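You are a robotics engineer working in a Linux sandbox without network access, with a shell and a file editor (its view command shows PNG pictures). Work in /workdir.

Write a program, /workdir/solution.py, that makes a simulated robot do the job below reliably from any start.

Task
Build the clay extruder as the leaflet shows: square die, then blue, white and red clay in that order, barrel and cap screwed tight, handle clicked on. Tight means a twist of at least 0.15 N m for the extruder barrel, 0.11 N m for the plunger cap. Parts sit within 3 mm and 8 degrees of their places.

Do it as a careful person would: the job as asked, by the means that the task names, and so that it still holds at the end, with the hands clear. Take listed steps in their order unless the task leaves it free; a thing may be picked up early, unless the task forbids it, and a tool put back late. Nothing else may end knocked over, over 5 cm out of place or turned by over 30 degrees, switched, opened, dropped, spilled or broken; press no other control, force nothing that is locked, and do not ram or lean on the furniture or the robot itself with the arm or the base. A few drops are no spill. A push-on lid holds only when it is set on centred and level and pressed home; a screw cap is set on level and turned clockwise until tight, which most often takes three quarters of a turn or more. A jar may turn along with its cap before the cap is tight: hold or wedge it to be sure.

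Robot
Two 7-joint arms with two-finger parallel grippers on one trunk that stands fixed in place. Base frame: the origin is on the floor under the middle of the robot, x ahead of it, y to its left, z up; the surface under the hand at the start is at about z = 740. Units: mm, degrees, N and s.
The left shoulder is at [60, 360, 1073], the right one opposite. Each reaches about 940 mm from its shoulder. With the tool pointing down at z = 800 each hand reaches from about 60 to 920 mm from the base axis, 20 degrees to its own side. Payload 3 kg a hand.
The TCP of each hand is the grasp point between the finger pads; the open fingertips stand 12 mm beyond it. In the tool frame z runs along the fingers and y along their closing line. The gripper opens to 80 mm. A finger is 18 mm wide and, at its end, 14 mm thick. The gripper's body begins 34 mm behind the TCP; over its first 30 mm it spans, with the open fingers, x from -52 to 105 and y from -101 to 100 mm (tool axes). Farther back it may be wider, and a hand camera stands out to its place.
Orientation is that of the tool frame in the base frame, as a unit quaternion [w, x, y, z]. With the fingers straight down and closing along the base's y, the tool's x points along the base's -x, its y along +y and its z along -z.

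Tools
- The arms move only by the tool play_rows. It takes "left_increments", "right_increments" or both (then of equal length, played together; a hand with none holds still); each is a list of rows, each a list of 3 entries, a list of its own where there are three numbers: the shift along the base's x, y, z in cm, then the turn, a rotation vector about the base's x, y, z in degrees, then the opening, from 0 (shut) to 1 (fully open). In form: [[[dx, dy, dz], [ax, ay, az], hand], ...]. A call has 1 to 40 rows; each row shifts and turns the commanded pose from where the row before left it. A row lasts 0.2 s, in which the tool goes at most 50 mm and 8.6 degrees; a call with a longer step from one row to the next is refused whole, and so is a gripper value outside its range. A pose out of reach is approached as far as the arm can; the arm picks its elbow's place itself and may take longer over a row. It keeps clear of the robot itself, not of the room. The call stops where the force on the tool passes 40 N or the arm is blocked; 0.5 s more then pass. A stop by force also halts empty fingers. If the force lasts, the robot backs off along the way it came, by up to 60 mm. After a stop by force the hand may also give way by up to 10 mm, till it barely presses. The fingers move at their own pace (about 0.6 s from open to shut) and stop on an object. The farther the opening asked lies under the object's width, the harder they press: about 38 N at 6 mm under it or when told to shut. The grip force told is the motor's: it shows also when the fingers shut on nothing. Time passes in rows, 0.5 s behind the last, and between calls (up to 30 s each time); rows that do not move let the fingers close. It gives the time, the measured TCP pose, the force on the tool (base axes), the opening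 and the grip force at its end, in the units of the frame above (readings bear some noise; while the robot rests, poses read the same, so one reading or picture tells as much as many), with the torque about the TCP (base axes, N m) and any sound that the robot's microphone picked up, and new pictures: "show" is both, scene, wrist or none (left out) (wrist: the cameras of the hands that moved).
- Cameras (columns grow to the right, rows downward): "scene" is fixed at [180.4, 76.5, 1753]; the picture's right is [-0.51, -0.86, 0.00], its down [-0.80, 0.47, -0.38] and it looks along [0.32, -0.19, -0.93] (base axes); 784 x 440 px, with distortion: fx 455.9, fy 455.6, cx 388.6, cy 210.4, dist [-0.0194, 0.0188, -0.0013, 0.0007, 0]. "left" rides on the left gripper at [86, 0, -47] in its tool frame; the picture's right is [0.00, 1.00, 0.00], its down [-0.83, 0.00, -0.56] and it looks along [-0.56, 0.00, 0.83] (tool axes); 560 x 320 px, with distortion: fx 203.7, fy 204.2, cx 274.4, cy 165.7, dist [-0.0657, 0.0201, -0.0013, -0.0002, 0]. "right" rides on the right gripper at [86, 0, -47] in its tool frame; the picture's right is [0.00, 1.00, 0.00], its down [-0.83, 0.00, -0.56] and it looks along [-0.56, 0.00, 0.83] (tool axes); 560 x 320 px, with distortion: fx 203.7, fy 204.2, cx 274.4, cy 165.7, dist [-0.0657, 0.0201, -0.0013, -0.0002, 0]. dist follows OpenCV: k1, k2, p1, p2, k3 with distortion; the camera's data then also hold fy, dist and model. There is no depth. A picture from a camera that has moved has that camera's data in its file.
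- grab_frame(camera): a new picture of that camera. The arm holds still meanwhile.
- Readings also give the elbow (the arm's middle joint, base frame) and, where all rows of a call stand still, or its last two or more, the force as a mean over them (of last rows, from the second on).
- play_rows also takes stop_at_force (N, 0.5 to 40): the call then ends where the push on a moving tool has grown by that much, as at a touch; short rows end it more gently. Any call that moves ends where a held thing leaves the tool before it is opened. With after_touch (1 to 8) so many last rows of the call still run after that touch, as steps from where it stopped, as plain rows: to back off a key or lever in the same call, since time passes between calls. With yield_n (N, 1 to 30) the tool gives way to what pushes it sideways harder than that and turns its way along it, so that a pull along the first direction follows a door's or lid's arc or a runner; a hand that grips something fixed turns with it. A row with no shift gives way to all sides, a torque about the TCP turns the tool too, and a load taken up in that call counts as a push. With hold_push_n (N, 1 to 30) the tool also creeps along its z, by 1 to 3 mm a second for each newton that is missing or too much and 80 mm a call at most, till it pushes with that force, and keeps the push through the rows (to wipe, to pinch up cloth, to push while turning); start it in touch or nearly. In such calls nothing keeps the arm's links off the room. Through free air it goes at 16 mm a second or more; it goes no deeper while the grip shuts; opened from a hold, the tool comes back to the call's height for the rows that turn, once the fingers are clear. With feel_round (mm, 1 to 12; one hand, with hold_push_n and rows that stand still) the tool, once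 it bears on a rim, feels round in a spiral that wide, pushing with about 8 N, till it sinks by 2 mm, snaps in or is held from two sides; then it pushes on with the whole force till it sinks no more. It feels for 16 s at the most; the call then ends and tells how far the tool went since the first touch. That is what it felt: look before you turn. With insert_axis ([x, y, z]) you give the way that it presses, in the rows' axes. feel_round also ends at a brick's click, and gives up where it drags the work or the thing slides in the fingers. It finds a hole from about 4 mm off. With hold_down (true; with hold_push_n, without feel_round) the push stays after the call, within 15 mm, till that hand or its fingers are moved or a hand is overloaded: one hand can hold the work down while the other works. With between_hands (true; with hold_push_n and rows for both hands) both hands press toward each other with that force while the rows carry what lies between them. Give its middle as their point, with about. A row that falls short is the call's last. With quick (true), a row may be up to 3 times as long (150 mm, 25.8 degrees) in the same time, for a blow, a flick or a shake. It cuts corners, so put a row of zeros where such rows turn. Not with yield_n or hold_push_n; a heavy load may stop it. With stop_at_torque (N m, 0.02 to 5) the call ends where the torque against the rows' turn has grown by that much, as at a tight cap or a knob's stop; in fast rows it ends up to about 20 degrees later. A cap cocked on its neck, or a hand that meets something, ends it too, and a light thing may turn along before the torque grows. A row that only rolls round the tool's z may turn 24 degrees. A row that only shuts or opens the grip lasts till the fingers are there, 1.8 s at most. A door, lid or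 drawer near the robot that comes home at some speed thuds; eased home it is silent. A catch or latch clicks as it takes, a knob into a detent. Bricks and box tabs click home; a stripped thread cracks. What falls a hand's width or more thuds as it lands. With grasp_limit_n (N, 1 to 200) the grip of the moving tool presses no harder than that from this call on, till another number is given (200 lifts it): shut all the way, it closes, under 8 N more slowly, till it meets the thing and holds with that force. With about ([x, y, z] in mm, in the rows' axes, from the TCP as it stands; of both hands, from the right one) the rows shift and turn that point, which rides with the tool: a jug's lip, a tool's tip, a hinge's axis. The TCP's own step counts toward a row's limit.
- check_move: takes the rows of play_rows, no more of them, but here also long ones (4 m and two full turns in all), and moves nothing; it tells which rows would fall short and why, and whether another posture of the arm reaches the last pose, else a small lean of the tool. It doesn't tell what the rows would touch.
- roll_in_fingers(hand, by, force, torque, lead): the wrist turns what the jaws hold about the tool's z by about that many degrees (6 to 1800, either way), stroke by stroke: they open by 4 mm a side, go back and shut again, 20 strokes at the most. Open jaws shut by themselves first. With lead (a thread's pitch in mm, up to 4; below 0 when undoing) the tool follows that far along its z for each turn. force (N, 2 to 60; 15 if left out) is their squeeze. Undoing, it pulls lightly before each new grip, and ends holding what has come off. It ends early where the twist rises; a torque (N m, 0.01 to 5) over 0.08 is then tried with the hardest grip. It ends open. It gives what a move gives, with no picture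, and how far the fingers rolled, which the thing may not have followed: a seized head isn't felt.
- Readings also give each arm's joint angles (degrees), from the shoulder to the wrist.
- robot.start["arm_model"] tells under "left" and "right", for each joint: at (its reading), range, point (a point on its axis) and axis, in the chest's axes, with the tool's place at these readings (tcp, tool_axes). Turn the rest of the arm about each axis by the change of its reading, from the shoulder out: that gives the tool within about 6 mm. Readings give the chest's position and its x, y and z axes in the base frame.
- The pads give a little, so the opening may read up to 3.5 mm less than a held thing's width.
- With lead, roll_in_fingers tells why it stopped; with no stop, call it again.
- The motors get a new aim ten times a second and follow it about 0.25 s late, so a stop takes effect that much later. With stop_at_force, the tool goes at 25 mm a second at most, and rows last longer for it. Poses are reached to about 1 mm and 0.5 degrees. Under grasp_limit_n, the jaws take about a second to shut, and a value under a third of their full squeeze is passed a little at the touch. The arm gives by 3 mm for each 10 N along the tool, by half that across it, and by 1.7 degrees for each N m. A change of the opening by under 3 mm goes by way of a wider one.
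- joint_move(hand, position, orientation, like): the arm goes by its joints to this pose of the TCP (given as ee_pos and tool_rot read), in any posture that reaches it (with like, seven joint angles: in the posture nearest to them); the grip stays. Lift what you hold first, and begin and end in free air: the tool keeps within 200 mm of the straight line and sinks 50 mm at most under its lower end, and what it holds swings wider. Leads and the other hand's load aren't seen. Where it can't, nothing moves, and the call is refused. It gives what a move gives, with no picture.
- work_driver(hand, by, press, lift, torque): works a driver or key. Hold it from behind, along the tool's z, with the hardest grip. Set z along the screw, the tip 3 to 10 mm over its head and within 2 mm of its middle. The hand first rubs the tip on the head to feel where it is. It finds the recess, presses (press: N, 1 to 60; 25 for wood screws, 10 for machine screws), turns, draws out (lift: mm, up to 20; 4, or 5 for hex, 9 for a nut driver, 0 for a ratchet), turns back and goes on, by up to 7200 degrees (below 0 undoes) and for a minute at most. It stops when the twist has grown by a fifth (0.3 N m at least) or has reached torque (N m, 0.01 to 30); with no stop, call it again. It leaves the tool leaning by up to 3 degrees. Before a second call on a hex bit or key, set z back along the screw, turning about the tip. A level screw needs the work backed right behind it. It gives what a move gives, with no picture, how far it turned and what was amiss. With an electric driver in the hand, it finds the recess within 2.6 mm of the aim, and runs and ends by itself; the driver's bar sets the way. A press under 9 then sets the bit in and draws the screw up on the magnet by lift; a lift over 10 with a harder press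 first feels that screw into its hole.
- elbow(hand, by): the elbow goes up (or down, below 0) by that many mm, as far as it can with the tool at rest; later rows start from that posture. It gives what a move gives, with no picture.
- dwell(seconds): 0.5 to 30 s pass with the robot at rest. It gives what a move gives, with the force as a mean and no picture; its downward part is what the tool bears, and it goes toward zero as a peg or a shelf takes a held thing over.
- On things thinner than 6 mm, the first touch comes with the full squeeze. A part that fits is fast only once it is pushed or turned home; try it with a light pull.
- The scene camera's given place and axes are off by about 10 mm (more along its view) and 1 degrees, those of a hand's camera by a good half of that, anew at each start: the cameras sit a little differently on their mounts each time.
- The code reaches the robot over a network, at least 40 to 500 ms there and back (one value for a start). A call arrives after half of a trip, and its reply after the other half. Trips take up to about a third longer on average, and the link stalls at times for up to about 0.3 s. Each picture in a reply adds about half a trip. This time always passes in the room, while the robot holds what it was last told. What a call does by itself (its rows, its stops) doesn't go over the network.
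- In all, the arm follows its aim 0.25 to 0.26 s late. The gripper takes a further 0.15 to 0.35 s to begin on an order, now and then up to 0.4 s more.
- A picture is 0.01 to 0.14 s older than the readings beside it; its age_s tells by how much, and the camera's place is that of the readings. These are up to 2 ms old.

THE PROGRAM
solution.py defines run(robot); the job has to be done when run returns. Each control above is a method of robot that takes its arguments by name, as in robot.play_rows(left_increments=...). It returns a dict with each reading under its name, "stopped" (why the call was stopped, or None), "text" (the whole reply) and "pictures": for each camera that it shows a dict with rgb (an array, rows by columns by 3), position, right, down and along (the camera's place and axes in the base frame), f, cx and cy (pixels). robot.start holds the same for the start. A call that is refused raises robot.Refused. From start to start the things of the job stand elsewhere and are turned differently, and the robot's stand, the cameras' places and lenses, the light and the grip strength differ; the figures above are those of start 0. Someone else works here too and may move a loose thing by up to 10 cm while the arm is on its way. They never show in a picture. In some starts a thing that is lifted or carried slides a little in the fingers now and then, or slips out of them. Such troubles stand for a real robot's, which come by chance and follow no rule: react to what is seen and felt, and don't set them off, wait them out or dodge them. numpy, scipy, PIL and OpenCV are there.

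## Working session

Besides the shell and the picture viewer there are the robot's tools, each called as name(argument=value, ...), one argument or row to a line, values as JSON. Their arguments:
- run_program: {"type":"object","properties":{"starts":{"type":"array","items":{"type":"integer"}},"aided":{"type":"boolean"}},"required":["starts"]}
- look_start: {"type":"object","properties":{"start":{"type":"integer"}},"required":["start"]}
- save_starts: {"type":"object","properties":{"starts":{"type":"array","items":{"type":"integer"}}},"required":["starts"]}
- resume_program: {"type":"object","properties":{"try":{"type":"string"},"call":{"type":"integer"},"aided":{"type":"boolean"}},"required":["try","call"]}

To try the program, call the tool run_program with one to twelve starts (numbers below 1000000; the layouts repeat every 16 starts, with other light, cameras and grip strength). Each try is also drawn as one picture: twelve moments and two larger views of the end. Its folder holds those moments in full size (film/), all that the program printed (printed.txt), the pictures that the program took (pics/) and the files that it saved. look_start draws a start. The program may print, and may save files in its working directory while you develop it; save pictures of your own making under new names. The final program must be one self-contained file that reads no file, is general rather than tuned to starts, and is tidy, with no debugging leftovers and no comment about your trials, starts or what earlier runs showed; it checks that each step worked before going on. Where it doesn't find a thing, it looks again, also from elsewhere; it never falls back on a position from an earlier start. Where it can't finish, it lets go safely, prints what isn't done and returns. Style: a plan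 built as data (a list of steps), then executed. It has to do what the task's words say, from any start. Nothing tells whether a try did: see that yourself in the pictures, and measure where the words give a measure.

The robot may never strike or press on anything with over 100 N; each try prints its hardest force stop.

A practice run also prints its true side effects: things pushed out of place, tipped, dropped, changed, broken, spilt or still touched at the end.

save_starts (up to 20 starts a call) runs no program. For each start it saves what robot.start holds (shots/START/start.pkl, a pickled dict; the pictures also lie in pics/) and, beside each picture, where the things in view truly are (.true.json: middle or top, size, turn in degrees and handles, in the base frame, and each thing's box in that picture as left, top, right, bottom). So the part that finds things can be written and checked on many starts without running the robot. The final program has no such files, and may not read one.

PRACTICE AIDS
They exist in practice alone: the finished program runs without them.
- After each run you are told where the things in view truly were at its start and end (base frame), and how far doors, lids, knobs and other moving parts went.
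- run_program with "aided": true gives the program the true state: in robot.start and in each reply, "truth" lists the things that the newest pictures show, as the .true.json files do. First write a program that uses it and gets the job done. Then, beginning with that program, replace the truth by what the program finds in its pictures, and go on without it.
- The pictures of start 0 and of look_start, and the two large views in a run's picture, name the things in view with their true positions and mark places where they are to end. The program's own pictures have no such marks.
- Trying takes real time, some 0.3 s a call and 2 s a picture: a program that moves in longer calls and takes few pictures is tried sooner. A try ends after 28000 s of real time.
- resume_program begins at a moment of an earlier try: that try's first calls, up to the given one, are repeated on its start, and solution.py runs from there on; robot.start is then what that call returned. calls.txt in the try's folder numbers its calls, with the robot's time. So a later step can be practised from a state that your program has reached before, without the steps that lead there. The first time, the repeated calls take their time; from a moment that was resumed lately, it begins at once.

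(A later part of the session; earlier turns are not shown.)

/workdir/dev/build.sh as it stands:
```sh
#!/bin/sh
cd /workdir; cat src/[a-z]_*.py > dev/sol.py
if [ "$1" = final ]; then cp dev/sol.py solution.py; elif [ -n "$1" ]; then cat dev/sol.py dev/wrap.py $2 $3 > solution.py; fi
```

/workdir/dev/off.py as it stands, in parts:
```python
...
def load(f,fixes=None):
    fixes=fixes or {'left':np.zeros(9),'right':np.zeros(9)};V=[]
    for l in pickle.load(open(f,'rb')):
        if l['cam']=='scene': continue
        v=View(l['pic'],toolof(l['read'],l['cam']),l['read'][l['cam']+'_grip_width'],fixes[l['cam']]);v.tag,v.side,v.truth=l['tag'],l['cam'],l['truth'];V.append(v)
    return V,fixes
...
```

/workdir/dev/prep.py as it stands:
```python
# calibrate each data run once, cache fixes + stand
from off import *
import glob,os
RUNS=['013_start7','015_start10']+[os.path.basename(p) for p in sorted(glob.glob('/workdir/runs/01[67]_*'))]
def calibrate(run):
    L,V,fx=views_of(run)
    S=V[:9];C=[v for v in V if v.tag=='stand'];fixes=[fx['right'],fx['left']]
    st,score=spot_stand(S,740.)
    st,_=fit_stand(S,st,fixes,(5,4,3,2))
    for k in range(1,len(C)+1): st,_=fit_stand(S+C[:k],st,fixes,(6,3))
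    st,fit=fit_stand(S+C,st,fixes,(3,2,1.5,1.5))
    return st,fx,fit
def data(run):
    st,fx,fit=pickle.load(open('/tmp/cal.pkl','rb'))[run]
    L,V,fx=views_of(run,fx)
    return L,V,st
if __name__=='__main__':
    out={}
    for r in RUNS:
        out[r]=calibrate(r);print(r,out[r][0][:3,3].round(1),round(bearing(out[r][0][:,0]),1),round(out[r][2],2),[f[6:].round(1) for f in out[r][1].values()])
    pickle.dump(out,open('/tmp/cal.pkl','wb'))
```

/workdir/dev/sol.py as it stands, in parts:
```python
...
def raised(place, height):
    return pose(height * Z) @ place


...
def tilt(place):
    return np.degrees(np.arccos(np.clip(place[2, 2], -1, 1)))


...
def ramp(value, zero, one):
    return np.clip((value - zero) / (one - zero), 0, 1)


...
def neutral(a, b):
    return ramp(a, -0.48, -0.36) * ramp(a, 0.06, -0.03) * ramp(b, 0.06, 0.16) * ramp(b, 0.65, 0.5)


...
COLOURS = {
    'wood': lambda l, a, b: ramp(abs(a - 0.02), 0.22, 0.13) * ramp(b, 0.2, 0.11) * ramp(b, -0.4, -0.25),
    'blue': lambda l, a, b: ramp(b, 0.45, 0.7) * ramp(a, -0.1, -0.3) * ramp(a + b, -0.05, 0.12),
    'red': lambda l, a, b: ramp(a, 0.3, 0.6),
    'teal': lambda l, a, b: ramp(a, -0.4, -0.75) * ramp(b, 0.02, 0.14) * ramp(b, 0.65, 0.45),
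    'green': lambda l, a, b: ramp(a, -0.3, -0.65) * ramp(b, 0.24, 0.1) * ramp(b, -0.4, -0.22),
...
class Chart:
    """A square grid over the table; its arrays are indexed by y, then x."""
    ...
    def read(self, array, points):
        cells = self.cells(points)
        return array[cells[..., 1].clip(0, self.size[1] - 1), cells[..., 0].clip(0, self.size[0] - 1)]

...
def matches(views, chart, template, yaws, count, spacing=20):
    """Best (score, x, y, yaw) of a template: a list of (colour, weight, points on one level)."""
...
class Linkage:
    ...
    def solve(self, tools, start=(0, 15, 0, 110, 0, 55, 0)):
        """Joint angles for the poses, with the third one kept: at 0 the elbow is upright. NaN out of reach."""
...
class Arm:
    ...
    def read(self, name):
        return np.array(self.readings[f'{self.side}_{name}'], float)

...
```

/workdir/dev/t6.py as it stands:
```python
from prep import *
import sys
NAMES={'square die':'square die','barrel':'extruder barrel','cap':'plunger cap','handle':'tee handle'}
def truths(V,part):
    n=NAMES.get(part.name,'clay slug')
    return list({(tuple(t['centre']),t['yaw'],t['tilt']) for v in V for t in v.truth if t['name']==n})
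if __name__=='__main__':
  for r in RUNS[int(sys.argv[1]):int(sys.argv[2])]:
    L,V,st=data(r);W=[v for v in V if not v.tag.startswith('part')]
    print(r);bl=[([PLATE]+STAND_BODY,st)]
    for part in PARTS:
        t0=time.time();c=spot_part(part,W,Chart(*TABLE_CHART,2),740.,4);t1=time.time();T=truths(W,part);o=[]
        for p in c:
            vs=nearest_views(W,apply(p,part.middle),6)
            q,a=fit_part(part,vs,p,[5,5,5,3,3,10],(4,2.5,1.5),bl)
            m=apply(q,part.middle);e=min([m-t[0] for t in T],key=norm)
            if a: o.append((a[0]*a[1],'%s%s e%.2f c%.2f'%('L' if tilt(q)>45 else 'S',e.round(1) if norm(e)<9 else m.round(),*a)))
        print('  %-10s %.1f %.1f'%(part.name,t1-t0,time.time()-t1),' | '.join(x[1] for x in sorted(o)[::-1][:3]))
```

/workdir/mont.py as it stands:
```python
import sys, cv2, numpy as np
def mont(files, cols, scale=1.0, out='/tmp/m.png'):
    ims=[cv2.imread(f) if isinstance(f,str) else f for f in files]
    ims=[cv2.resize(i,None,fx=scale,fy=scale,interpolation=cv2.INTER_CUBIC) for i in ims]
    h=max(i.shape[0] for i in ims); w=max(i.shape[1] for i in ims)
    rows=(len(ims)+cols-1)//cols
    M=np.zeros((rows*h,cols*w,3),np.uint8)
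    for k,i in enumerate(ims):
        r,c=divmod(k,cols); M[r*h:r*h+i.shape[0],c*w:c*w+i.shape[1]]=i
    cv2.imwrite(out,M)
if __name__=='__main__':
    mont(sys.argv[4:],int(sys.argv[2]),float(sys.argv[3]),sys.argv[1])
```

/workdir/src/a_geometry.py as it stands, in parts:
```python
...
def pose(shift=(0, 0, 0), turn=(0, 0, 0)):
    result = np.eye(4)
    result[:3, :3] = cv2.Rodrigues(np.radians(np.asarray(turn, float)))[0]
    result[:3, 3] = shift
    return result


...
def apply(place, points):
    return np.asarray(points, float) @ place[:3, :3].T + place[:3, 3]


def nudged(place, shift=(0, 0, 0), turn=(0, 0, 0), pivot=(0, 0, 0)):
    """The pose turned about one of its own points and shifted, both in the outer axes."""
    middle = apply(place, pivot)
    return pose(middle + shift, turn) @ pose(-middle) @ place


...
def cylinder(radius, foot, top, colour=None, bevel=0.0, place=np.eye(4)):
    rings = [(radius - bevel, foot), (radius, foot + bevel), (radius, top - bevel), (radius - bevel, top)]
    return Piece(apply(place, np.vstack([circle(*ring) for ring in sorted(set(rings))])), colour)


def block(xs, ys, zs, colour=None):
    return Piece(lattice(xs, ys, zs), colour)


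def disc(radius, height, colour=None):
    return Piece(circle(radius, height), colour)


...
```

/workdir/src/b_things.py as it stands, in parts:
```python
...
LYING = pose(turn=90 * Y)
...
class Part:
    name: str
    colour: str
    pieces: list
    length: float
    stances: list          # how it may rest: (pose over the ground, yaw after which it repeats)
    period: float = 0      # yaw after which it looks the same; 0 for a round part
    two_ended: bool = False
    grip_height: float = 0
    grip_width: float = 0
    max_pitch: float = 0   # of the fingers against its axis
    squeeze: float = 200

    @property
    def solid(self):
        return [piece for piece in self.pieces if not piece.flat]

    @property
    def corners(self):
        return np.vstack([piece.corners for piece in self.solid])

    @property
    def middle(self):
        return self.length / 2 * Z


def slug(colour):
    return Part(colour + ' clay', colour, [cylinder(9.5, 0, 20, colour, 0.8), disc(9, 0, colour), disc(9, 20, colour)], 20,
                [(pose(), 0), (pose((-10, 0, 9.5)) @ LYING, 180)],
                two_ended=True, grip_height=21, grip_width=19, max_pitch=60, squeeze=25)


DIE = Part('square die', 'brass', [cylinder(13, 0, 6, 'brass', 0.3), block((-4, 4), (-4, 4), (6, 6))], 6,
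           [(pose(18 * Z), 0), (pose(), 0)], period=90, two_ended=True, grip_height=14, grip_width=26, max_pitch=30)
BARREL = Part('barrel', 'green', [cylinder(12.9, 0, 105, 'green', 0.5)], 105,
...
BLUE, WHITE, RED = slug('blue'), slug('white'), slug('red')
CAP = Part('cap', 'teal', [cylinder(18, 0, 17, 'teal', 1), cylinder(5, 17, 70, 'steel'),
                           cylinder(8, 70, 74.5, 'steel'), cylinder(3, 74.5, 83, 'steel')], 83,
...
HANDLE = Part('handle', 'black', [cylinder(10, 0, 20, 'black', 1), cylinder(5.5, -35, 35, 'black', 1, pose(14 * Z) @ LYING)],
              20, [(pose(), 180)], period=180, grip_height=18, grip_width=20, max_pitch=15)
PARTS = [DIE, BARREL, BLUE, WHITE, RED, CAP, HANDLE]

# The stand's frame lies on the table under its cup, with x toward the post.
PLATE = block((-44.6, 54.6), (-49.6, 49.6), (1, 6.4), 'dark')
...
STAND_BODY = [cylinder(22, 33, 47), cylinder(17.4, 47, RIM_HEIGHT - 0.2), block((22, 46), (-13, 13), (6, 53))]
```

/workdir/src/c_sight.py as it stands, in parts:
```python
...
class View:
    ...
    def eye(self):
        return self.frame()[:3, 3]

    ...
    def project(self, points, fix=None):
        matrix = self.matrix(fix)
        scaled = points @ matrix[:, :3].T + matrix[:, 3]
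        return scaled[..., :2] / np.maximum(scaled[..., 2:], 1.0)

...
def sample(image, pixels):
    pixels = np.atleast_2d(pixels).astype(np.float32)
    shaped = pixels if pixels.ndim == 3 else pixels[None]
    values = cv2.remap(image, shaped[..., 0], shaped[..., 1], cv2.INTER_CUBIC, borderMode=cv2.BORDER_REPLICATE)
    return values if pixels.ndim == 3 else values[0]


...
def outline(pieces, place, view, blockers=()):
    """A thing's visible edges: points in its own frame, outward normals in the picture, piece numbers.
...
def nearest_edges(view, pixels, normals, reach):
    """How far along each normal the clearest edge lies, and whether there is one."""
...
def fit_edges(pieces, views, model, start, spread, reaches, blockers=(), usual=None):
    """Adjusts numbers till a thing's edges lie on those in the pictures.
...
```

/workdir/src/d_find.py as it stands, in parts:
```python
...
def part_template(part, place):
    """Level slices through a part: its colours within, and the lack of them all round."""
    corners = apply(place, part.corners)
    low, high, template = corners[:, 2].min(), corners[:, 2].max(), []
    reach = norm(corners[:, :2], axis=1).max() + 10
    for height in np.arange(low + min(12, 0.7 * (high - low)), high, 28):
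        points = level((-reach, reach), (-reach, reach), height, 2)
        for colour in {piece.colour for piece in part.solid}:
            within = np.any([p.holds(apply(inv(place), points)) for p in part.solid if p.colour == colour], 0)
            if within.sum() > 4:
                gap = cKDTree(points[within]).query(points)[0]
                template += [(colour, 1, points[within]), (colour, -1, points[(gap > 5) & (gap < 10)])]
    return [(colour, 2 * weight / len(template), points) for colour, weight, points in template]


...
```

View /tmp/m.png

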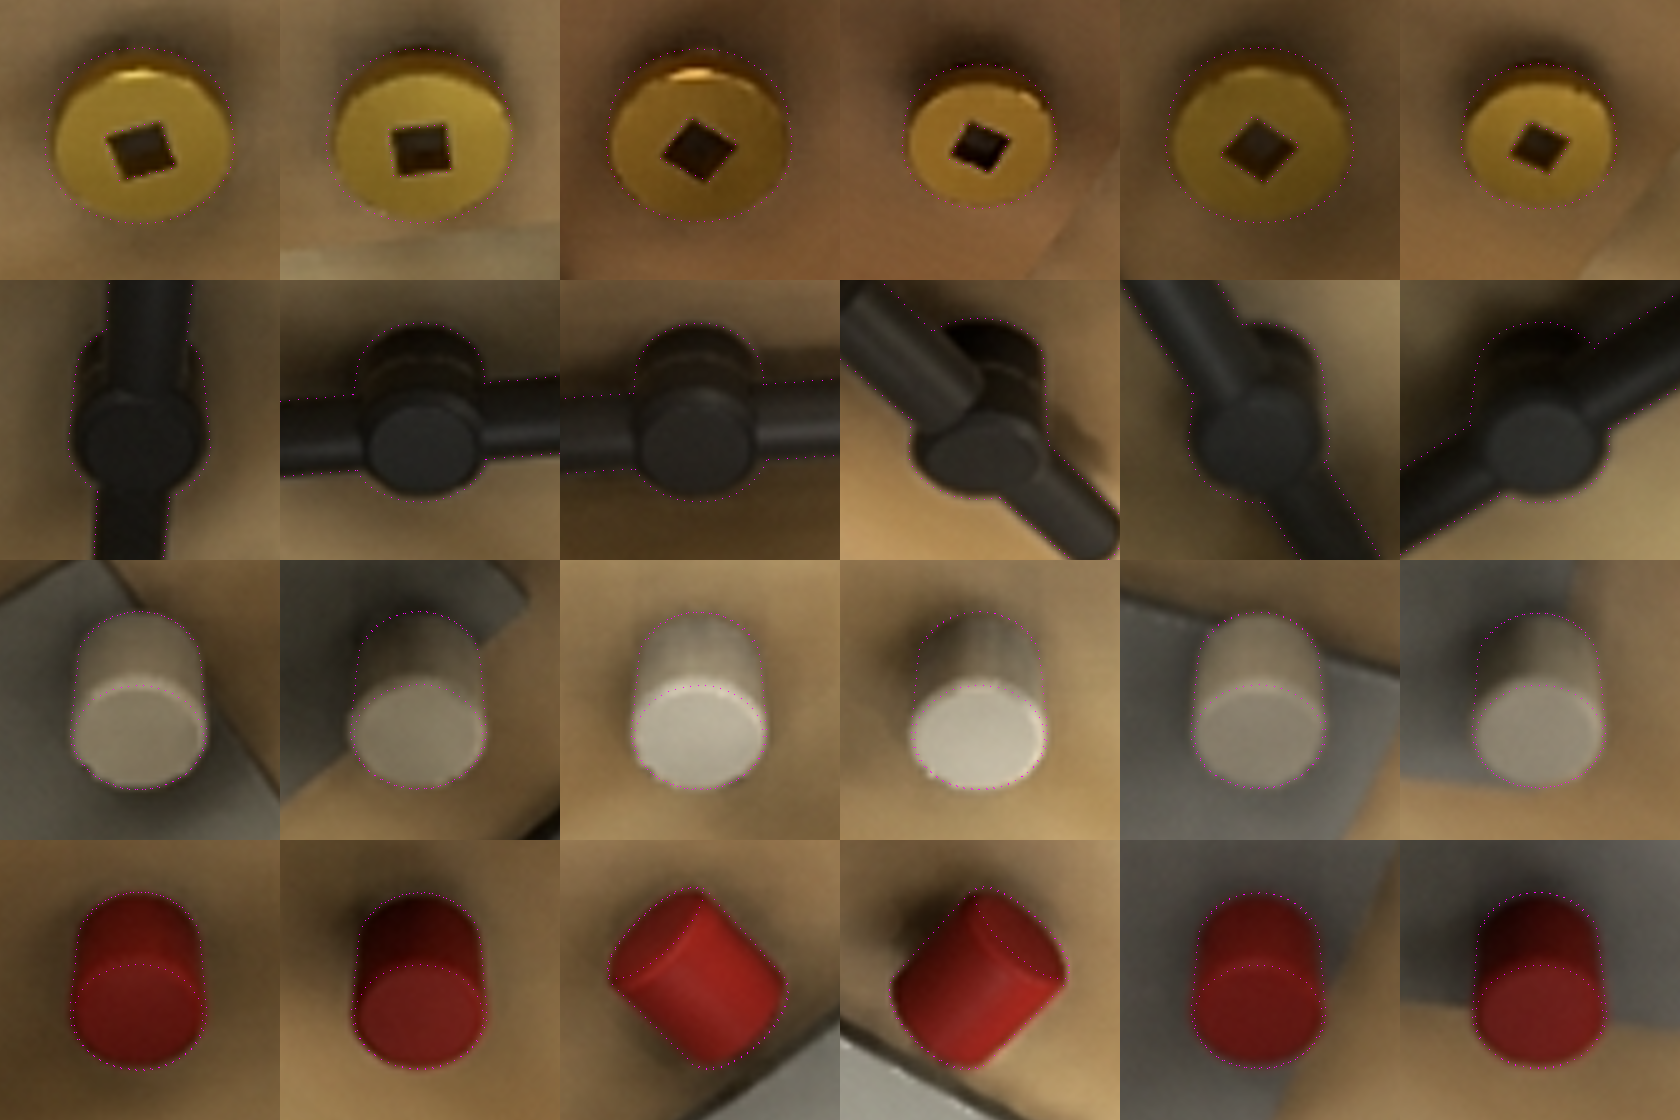

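```bash
cd /workdir/dev; cat > t8.py <<'E'
from t6 import *
import collections
OBS=collections.defaultdict(list)
for r in RUNS:
    L,V,st=data(r);bl=[([PLATE]+STAND_BODY,st)]
    for tag in dict.fromkeys(v.tag for v in V if v.tag.startswith('part')):
        vs=[v for v in V if v.tag==tag];c=np.array(tag.split()[1:],float)
        ts=[t for t in vs[-1].truth if norm(t['centre']-c)<.5]
        if not ts or not any(norm(t['centre']-c)<.5 for t in vs[0].truth) or ts[0]['tilt']>3: continue
        t=ts[0];part={v:k for k,v in NAMES.items()}.get(t['name'])
        if part: part=[p for p in PARTS if p.name==part][0]
        else:
            tn=sample(vs[0].tones,vs[0].project(c))[0];part=BLUE if tn[2]>.55 else RED if tn[1]>.4 else WHITE
        foot=min([740,746,750,758],key=lambda z:abs(z+part.length/2-c[2]))
        OBS[part].append((vs,pose((*c[:2],foot),t['yaw']*Z),bl))
def tune(parts,make,d0):
    d=np.array(d0,float)
    for it in range(5):
        pcs=make(*d);A=[];b=[];var=[make(*(d+.1*e)) for e in np.eye(len(d))];errs=[];Q=[]
        for part in parts:
          for vs,pl,bl in OBS[part]:
            n,f=fit_edges(pcs,vs,lambda n,v:(nudged(pl,(*n[:2],0),n[2]*Z),v.fix),np.zeros(3),np.array([3,3,3.]),(2.5,1.5),bl)
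            q=nudged(pl,(*n[:2],0),n[2]*Z);errs.append(n);Q.append(np.mean([x.mean() for x in f.values()]))
            for v in vs:
                P,N,K=outline(pcs,q,v,bl);px=v.project(apply(q,P));o,w=nearest_edges(v,px,N,2)
                def sup(pc):
                    out=np.zeros(len(P))
                    for k in set(K): out[K==k]=(v.project(apply(q,pc[k].corners))@N[K==k].T).max(0)
                    return out
                s0=sup(pcs);w=w/np.sqrt(1+(o/.6)**2)
                A.append(np.array([(sup(p)-s0)/.1 for p in var]).T*w[:,None]);b.append(o*w)
        A=np.vstack(A);b=np.concatenate(b);d+=np.linalg.solve(A.T@A+3*np.eye(len(d)),A.T@b)
    print(parts[0].name,d.round(2),'err',np.mean(errs,0).round(2),np.std(errs,0).round(2),'q',np.mean(Q).round(2))
for ps in ([BLUE,RED],[WHITE]): tune(ps,lambda r,lo,hi,bv,rd:[cylinder(r,lo,hi,'x',abs(bv)),disc(rd,hi)],[9.5,0,20,.8,9])
tune([DIE],lambda r,lo,hi,h,rd:[cylinder(r,lo,hi,'x',.3),block((-h,h),(-h,h),(hi,hi)),disc(rd,hi)],[13,0,6,4,12.5])
tune([BARREL],lambda r,lo,hi,ri:[cylinder(r,lo,hi,'x',.5),disc(ri,hi)],[12.9,0,105,10.5])
tune([HANDLE],lambda r,lo,hi,rb,lb,zb,bv:[cylinder(r,lo,hi,'x',1),cylinder(rb,-lb,lb,'x',abs(bv),pose(zb*Z)@LYING)],[10,0,20,5.5,35,14,1])
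tune([CAP],lambda r,lo,hi,rr,rc,c0,c1,rp,top:[cylinder(r,lo,hi,'t',1),cylinder(rr,hi,c0,'s'),cylinder(rc,c0,c1,'s'),cylinder(rp,c1,top,'s')],[18,0,17,5,8,70,74.5,3,83])
E
time python t8.py; python - <<'E'
import pickle,sys
sys.path.insert(0,'/workdir')
from mont import mont
ims=pickle.load(open('/tmp/ims.pkl','rb'));mont(ims['cap'][:8]+ims['barrel'][:4],4,1)
E
```

```text
blue clay [ 9.38  1.26 18.13 -0.22  9.57] err [-0.12 -0.11 -0.22] [0.56 0.59 1.08] q 0.94
white clay [ 9.28  1.13 18.44 -0.18  9.47] err [-0.33 -0.01 -0.68] [0.56 0.6  1.34] q 0.81
square die [12.26 -0.11  5.35  3.66 12.32] err [0.11 0.25 0.17] [0.32 0.5  1.03] q 0.87
barrel [ 1.2800e+01 -3.0000e-02  1.0463e+02  1.1400e+01] err [ 0.04 -0.08  1.49] [0.33 0.43 4.09] q 0.87
handle [ 9.56 -0.74 18.62  5.63 34.42 13.27  1.91] err [-0.18 -0.23  0.05] [0.57 0.69 0.21] q 0.93
cap [17.9  -0.17 18.64  5.42  7.8  69.41 73.48  3.44 81.58] err [ 0.11 -0.21  0.06] [0.63 0.54 1.13] q 0.9
real	0m19.113s
user	0m19.826s
sys	0m1.510s
```

View /tmp/m.png

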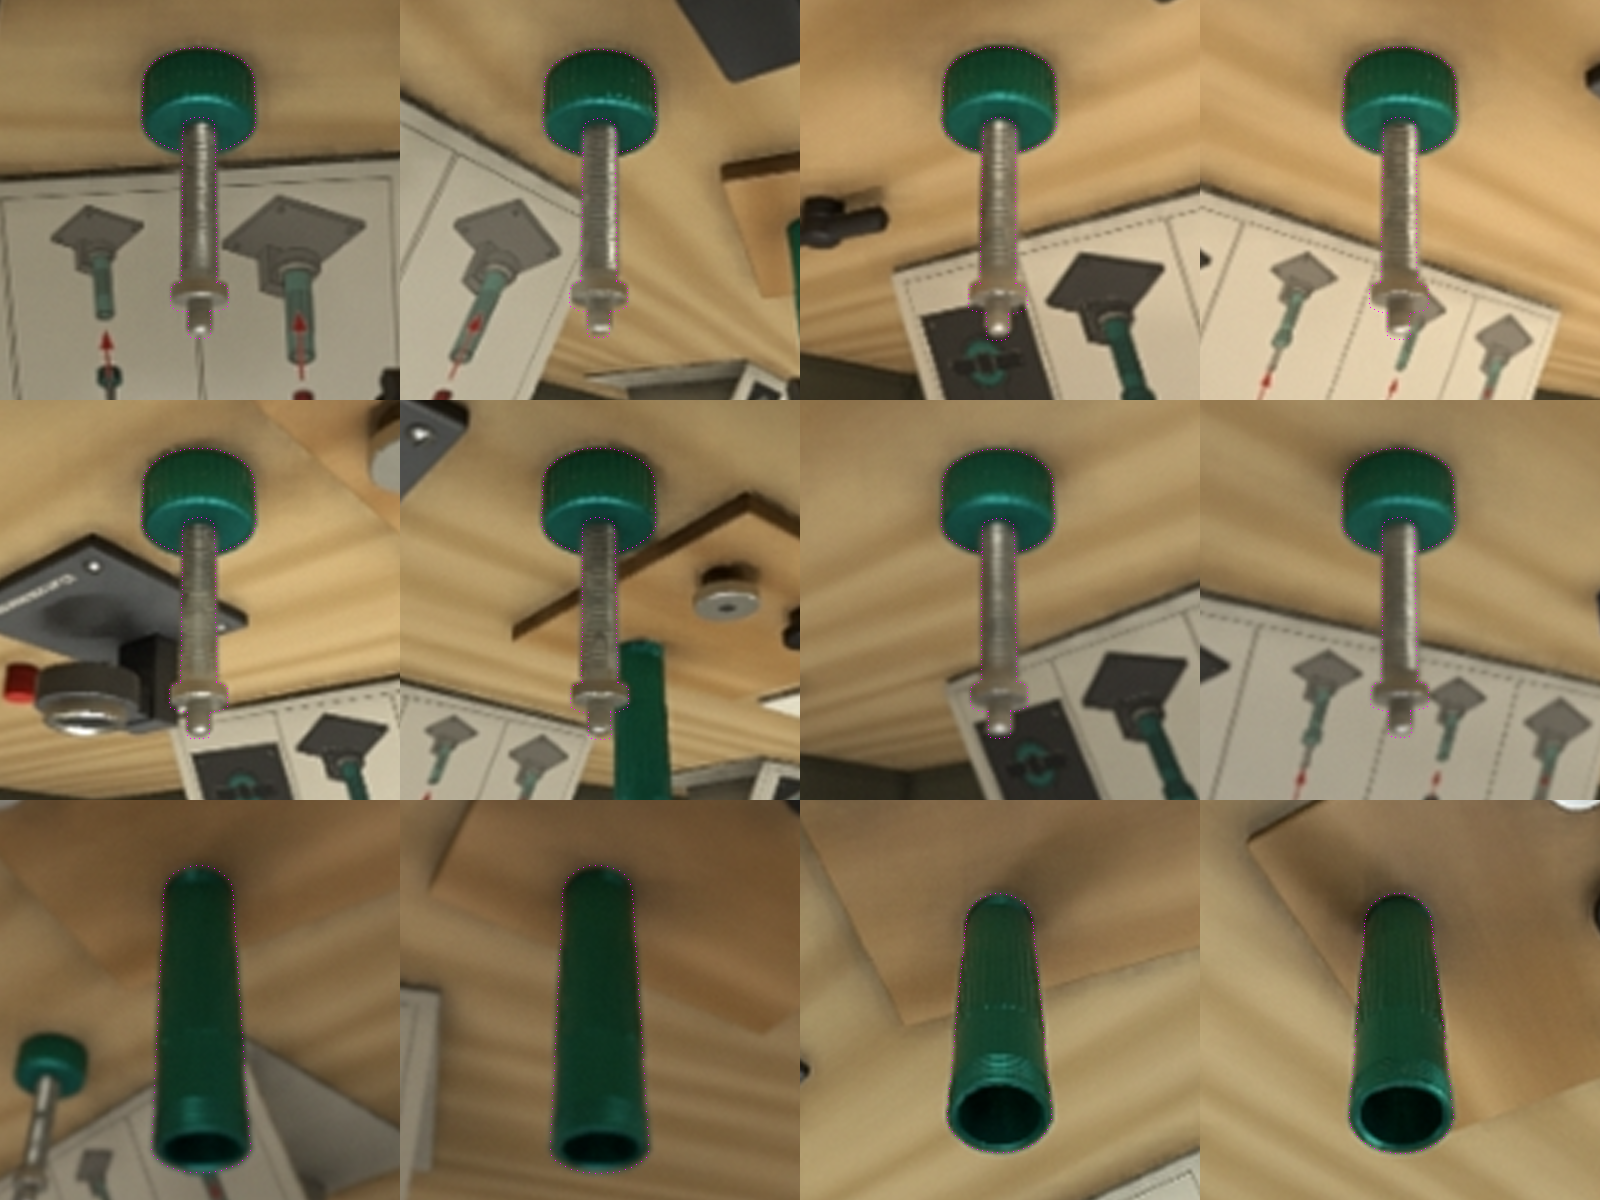

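```bash
cd /workdir; python - <<'E'
p='/workdir/src/b_things.py';s=open(p).read()
a=s.index('def slug');b=s.index('PARTS =')
s=s[:a]+'''def slug(colour):
    return Part(colour + ' clay', [cylinder(9.4, 0, 19.7, colour, 1.4), disc(9.45, 1.4), disc(9.45, 18.3)], 20,
                [(pose(), 0), (pose(6 * Z), 0), (pose((-10, 0, 9.5)) @ LYING, 180)],
                two_ended=True, grip_height=21, grip_width=19, max_pitch=60, squeeze=25)


DIE = Part('square die', [cylinder(12.4, 0, 5.6, 'brass', 0.2), disc(12.3, 5.6), block((-3.7, 3.7), (-3.7, 3.7), (5.6, 5.6))], 6,
           [(pose(18 * Z), 0), (pose(), 0)], period=90, two_ended=True, grip_height=14, grip_width=25, max_pitch=30)
BARREL = Part('barrel', [cylinder(12.8, 0, 104.7, 'green', 0.5)], 105,
              [(pose(10 * Z), 0), (pose((-52, 0, 13)) @ LYING, 180)], grip_height=90, grip_width=26, max_pitch=60)
BLUE, WHITE, RED = slug('blue'), slug('white'), slug('red')
CAP = Part('cap', [cylinder(17.9, 0, 18.6, 'teal', 1), cylinder(5.4, 18.6, 69.6, 'steel'),
                   cylinder(7.8, 69.6, 73.8, 'steel'), cylinder(3.4, 73.8, 82, 'steel')], 83,
           [(pose(), 0), (pose((-10, 0, 19), 99 * Y), 360)], grip_height=57, grip_width=10, max_pitch=45)
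HANDLE = Part('handle', [cylinder(9.7, 0, 19.2, 'black', 1),
                         cylinder(5.6, -34.6, 34.6, 'black', 2, pose(13.6 * Z) @ LYING)], 20,
              [(pose(), 180)], period=180, grip_height=18, grip_width=20, max_pitch=15)
'''+s[b:]
s=s.replace("    colour: str\n","")
open(p,'w').write(s)
p='/workdir/src/d_find.py';s=open(p).read()
s=s.replace("np.arange(low + min(12, 0.7 * (high - low)), high, 28)","np.arange(low + min(17, 0.9 * (high - low)) if tilt(place) < 45 else low + 13, high, 28)")
open(p,'w').write(s)
E
dev/build.sh; cd dev; cat > t9.py <<'E'
from t6 import *
import sol
res={}
for r in RUNS+['007_start%d'%k for k in ()]:
    L,V,st=data(r);W=[v for v in V if not v.tag.startswith('part')]
    vs=[v for v in V if v.tag.startswith('part')];c=None
    for v in vs:
        cc=np.array(v.tag.split()[1:],float);tn=sample(v.tones,v.project(cc))[0]
        if cc[2]<760 and tn[2]<.55 and -.4<tn[1]<.3 and any(norm(t['centre']-cc)<.5 and t['name']=='clay slug' for t in W[1].truth+W[4].truth+W[0].truth): c=cc
    o=[]
    for name,f in dict(a=lambda l,a,b: neutral(a,b)*ramp(l,-.9,.3),b=lambda l,a,b: neutral(a,b)*ramp(l,-.4,.5),c=lambda l,a,b: (.5+.5*neutral(a,b))*ramp(l,-.5,.6),d=lambda l,a,b: ramp(b,0,.2)*ramp(a,-.5,-.35)*ramp(a,.2,.05)*ramp(l,-.5,.6)).items():
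        sol.COLOURS['white']=f;F=[]
        for stance,per in WHITE.stances[:2]:
            F+=matches(W,Chart((230,-520),(st[0,3]+200,250),2),part_template(WHITE,raised(stance,740)),[0],8)
        good=max([s for s,x,y,_ in F if norm([x,y]-c[:2])<6] or [0]);bad=sorted([(round(s,2),int(x),int(y)) for s,x,y,_ in F if norm([x,y]-c[:2])>=6])[::-1]
        o.append('%s %.2f %s'%(name,good,bad[0]))
    print(r,c,*o)
E
python t9.py
```

```text
013_start7 [ 840. -290.  750.] a 0.86 (0.69, 740, 50) b 0.86 (0.51, 704, 240) c 0.60 (0.45, 704, 240) d 0.77 (0.47, 704, 240)
015_start10 [ 627. -278.  750.] a 0.88 (0.76, 528, 94) b 0.86 (0.72, 626, -272) c 0.60 (0.51, 626, -272) d 0.76 (0.64, 626, -272)
016_start17 [717. -77. 750.] a 0.92 (0.72, 574, 136) b 0.90 (0.5, 574, 136) c 0.60 (0.37, 800, 86) d 0.77 (0.47, 574, 136)
016_start18 [ 896. -370.  750.] a 0.81 (0.79, 600, 80) b 0.72 (0.66, 600, 80) c 0.56 (0.52, 600, 80) d 0.65 (0.62, 600, 80)
016_start19 [ 628. -121.  750.] a 0.90 (0.71, 520, 122) b 0.81 (0.5, 520, 122) c 0.59 (0.39, 800, 242) d 0.73 (0.47, 520, 122)
016_start22 [ 614. -120.  756.] a 0.51 (0.81, 664, 76) b 0.58 (0.7, 664, 76) c 0.47 (0.54, 664, 76) d 0.51 (0.66, 664, 76)
016_start25 [ 675. -185.  750.] a 0.92 (0.66, 528, 92) b 0.87 (0.44, 528, 92) c 0.57 (0.31, 528, 92) d 0.75 (0.44, 528, 92)
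016_start27 [ 502. -209.  756.] a 0.56 (0.79, 672, -4) b 0.66 (0.65, 672, -4) c 0.52 (0.5, 672, -4) d 0.57 (0.61, 672, -4)
016_start28 [585.  27. 750.] a 0.94 (0.73, 456, 96) b 0.86 (0.52, 456, 96) c 0.59 (0.38, 456, 96) d 0.72 (0.49, 456, 96)
016_start31 [ 544. -198.  750.] a 0.93 (0.65, 402, 84) b 0.81 (0.42, 402, 84) c 0.57 (0.33, 750, -352) d 0.71 (0.41, 402, 84)
017_start17 [717. -77. 750.] a 0.92 (0.72, 574, 136) b 0.90 (0.5, 574, 136) c 0.60 (0.37, 800, 86) d 0.77 (0.46, 574, 136)
017_start19 [ 628. -121.  750.] a 0.91 (0.72, 520, 122) b 0.82 (0.52, 520, 122) c 0.60 (0.41, 800, 242) d 0.74 (0.5, 520, 122)
017_start23 [ 840. -290.  750.] a 0.84 (0.72, 740, 50) b 0.84 (0.49, 740, 50) c 0.57 (0.44, 704, 240) d 0.74 (0.47, 740, 50)
017_start25 [ 675. -185.  750.] a 0.92 (0.67, 528, 92) b 0.88 (0.44, 528, 92) c 0.58 (0.3, 528, 90) d 0.76 (0.43, 528, 92)
```

```bash
cd /workdir; python - <<'E'
import json,glob
seen={}
for f in glob.glob('shots/*/pics/*scene.true.json'):
    d=json.load(open(f))
    for t in (d if isinstance(d,list) else d.get('things',d)):
        seen.setdefault(t['name'],t)
for k,t in seen.items(): print(k,{a:b for a,b in t.items() if a not in('name','box')})
E
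grep -n "insert_axis\|feel_round" dev/e*.py | head; sed -n 1,40p dev/e10.py; grep -h "roll_in" -A3 dev/e[5-9].py | head -40
```

```text
square die {'centre': [521.0, 237.0, 761.0], 'size': [26.0, 26.0, 6.0], 'yaw': -91.0, 'tilt': 0, 'foot_top_z': [758.0, 764.0]}
clay slug {'centre': [691.0, -20.0, 750.0], 'size': [19.0, 19.0, 20.0], 'yaw': 89.0, 'tilt': 90, 'foot_top_z': [738.0, 761.0]}
extruder barrel {'centre': [600.0, 149.0, 802.0], 'size': [26.0, 25.0, 105.0], 'yaw': -91.0, 'tilt': 0, 'foot_top_z': [750.0, 855.0]}
plunger cap {'centre': [502.0, -99.0, 781.0], 'size': [36.0, 36.0, 83.0], 'yaw': -97.0, 'tilt': 0, 'foot_top_z': [740.0, 823.0]}
tee handle {'centre': [664.0, -188.0, 750.0], 'size': [70.0, 20.0, 20.0], 'yaw': 54.0, 'tilt': 0, 'foot_top_z': [740.0, 760.0]}
triangle die {'centre': [520.0, 180.0, 761.0], 'size': [26.0, 26.0, 6.0], 'yaw': -91.0, 'tilt': 0, 'foot_top_z': [758.0, 764.0]}
leaf rod {'centre': [575.0, 338.0, 763.0], 'size': [27.0, 18.0, 34.0], 'yaw': -103.0, 'tilt': 0, 'foot_top_z': [746.0, 780.0]}
small tile {'centre': [575.0, -250.0, 743.0], 'size': [190.0, 75.0, 6.0], 'yaw': -90.0, 'tilt': 0, 'foot_top_z': [740.0, 746.0]}
die board {'centre': [560.0, 179.0, 755.0], 'size': [170.0, 150.0, 30.0], 'yaw': -91.0, 'tilt': 0, 'foot_top_z': [740.0, 770.0]}
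round die {'centre': [520.0, 123.0, 761.0], 'size': [26.0, 26.0, 6.0], 'yaw': -91.0, 'tilt': 0, 'foot_top_z': [758.0, 764.0]}
filler rod {'centre': [575.0, 456.0, 763.0], 'size': [14.0, 45.0, 34.0], 'yaw': -97.0, 'tilt': 0, 'foot_top_z': [746.0, 780.0]}
leaflet {'centre': [873.0, -16.0, 873.0], 'size': [420.0, 193.0, 265.0], 'yaw': -88.0, 'tilt': 0, 'foot_top_z': [740.0, 1005.0]}
clay work tile {'centre': [715.0, 455.0, 743.0], 'size': [280.0, 150.0, 6.0], 'yaw': -90.0, 'tilt': 0, 'foot_top_z': [740.0, 746.0]}
def run(robot):
    b=B(robot); h='right'; C=np.array([560,-79.8])
    def yaw():
        r=b.shot(h); return [t['yaw'] for t in r['truth'] if t['name'] in('plunger cap','extruder barrel')]
    def turn(a,n,**k):
        R0=b.R(h)
        r=b.call('play_rows',**{h+'_increments':[[[0,0,0],[0,0,a/n],0]]*n},**k)
        T=[r[h+'_ft_torque'][2]]+[b.call('dwell',seconds=.5)[h+'_ft_torque'][2] for _ in range(2)]
        open('out.txt','a').write(str((a,k,round(float(Rot.from_matrix(b.R(h)@R0.T).as_rotvec(degrees=True)[2]),1),T,r.get('heard',''),(r['stopped'] or '')[:14],yaw()))+'\n')
    b.grip(h,0); turn(40,10); 
    for t in (.06,.08,.11,.14,.17,.2,.25,.3,.4,.5):
        turn(-30,30,stop_at_torque=t); b.grip(h,.6); 
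        if t in(.11,.2,.3): b.fine(h,[562,-79,895],ori(20,-45))
        b.grip(h,0)
    b.grip(h,.6); b.fine(h,[562,-79,895],ori(10,-45)); b.grip(h,0)
    for i in range(4): turn(-8,8)
    b.grip(h,.6);b.grip(h,0)
    for i in range(8): turn(5,5)
    r=b.call('roll_in_fingers',hand=h,by=1440,force=15,torque=.16,lead=1.5); b.rep(h,'roll',r); b.tr(h,'cap')
    b.grip(h,.5); b.move(h,[*C,1010],ori(0)); b.shot(h,'cap'); b.move(h,[C[0]+70,C[1],1010],ori(0)); b.shot(h,'cap')
    S=[416,-228]
    b.move(h,[*S,1010],ori(96),g=.5); b.move(h,[*S,800],ori(96)); b.fine(h,[*S,780],ori(96)); b.shot(h,'handle');b.fine(h,[*S,758],ori(96))
--
        r=b.call('roll_in_fingers',hand=h,by=200,force=15,torque=t,lead=1.5); open('out.txt','a').write(str(([l for l in r['text'].split('\n') if not l.startswith(('left','right','chest'))],yaw()))+'\n')
    b.fine(h,[*C,940.5],ori(0))
    test('rod',[-50,-20,-10,-10,-10,-10,-10,-10,-10,-10])
    roll(.16)
```

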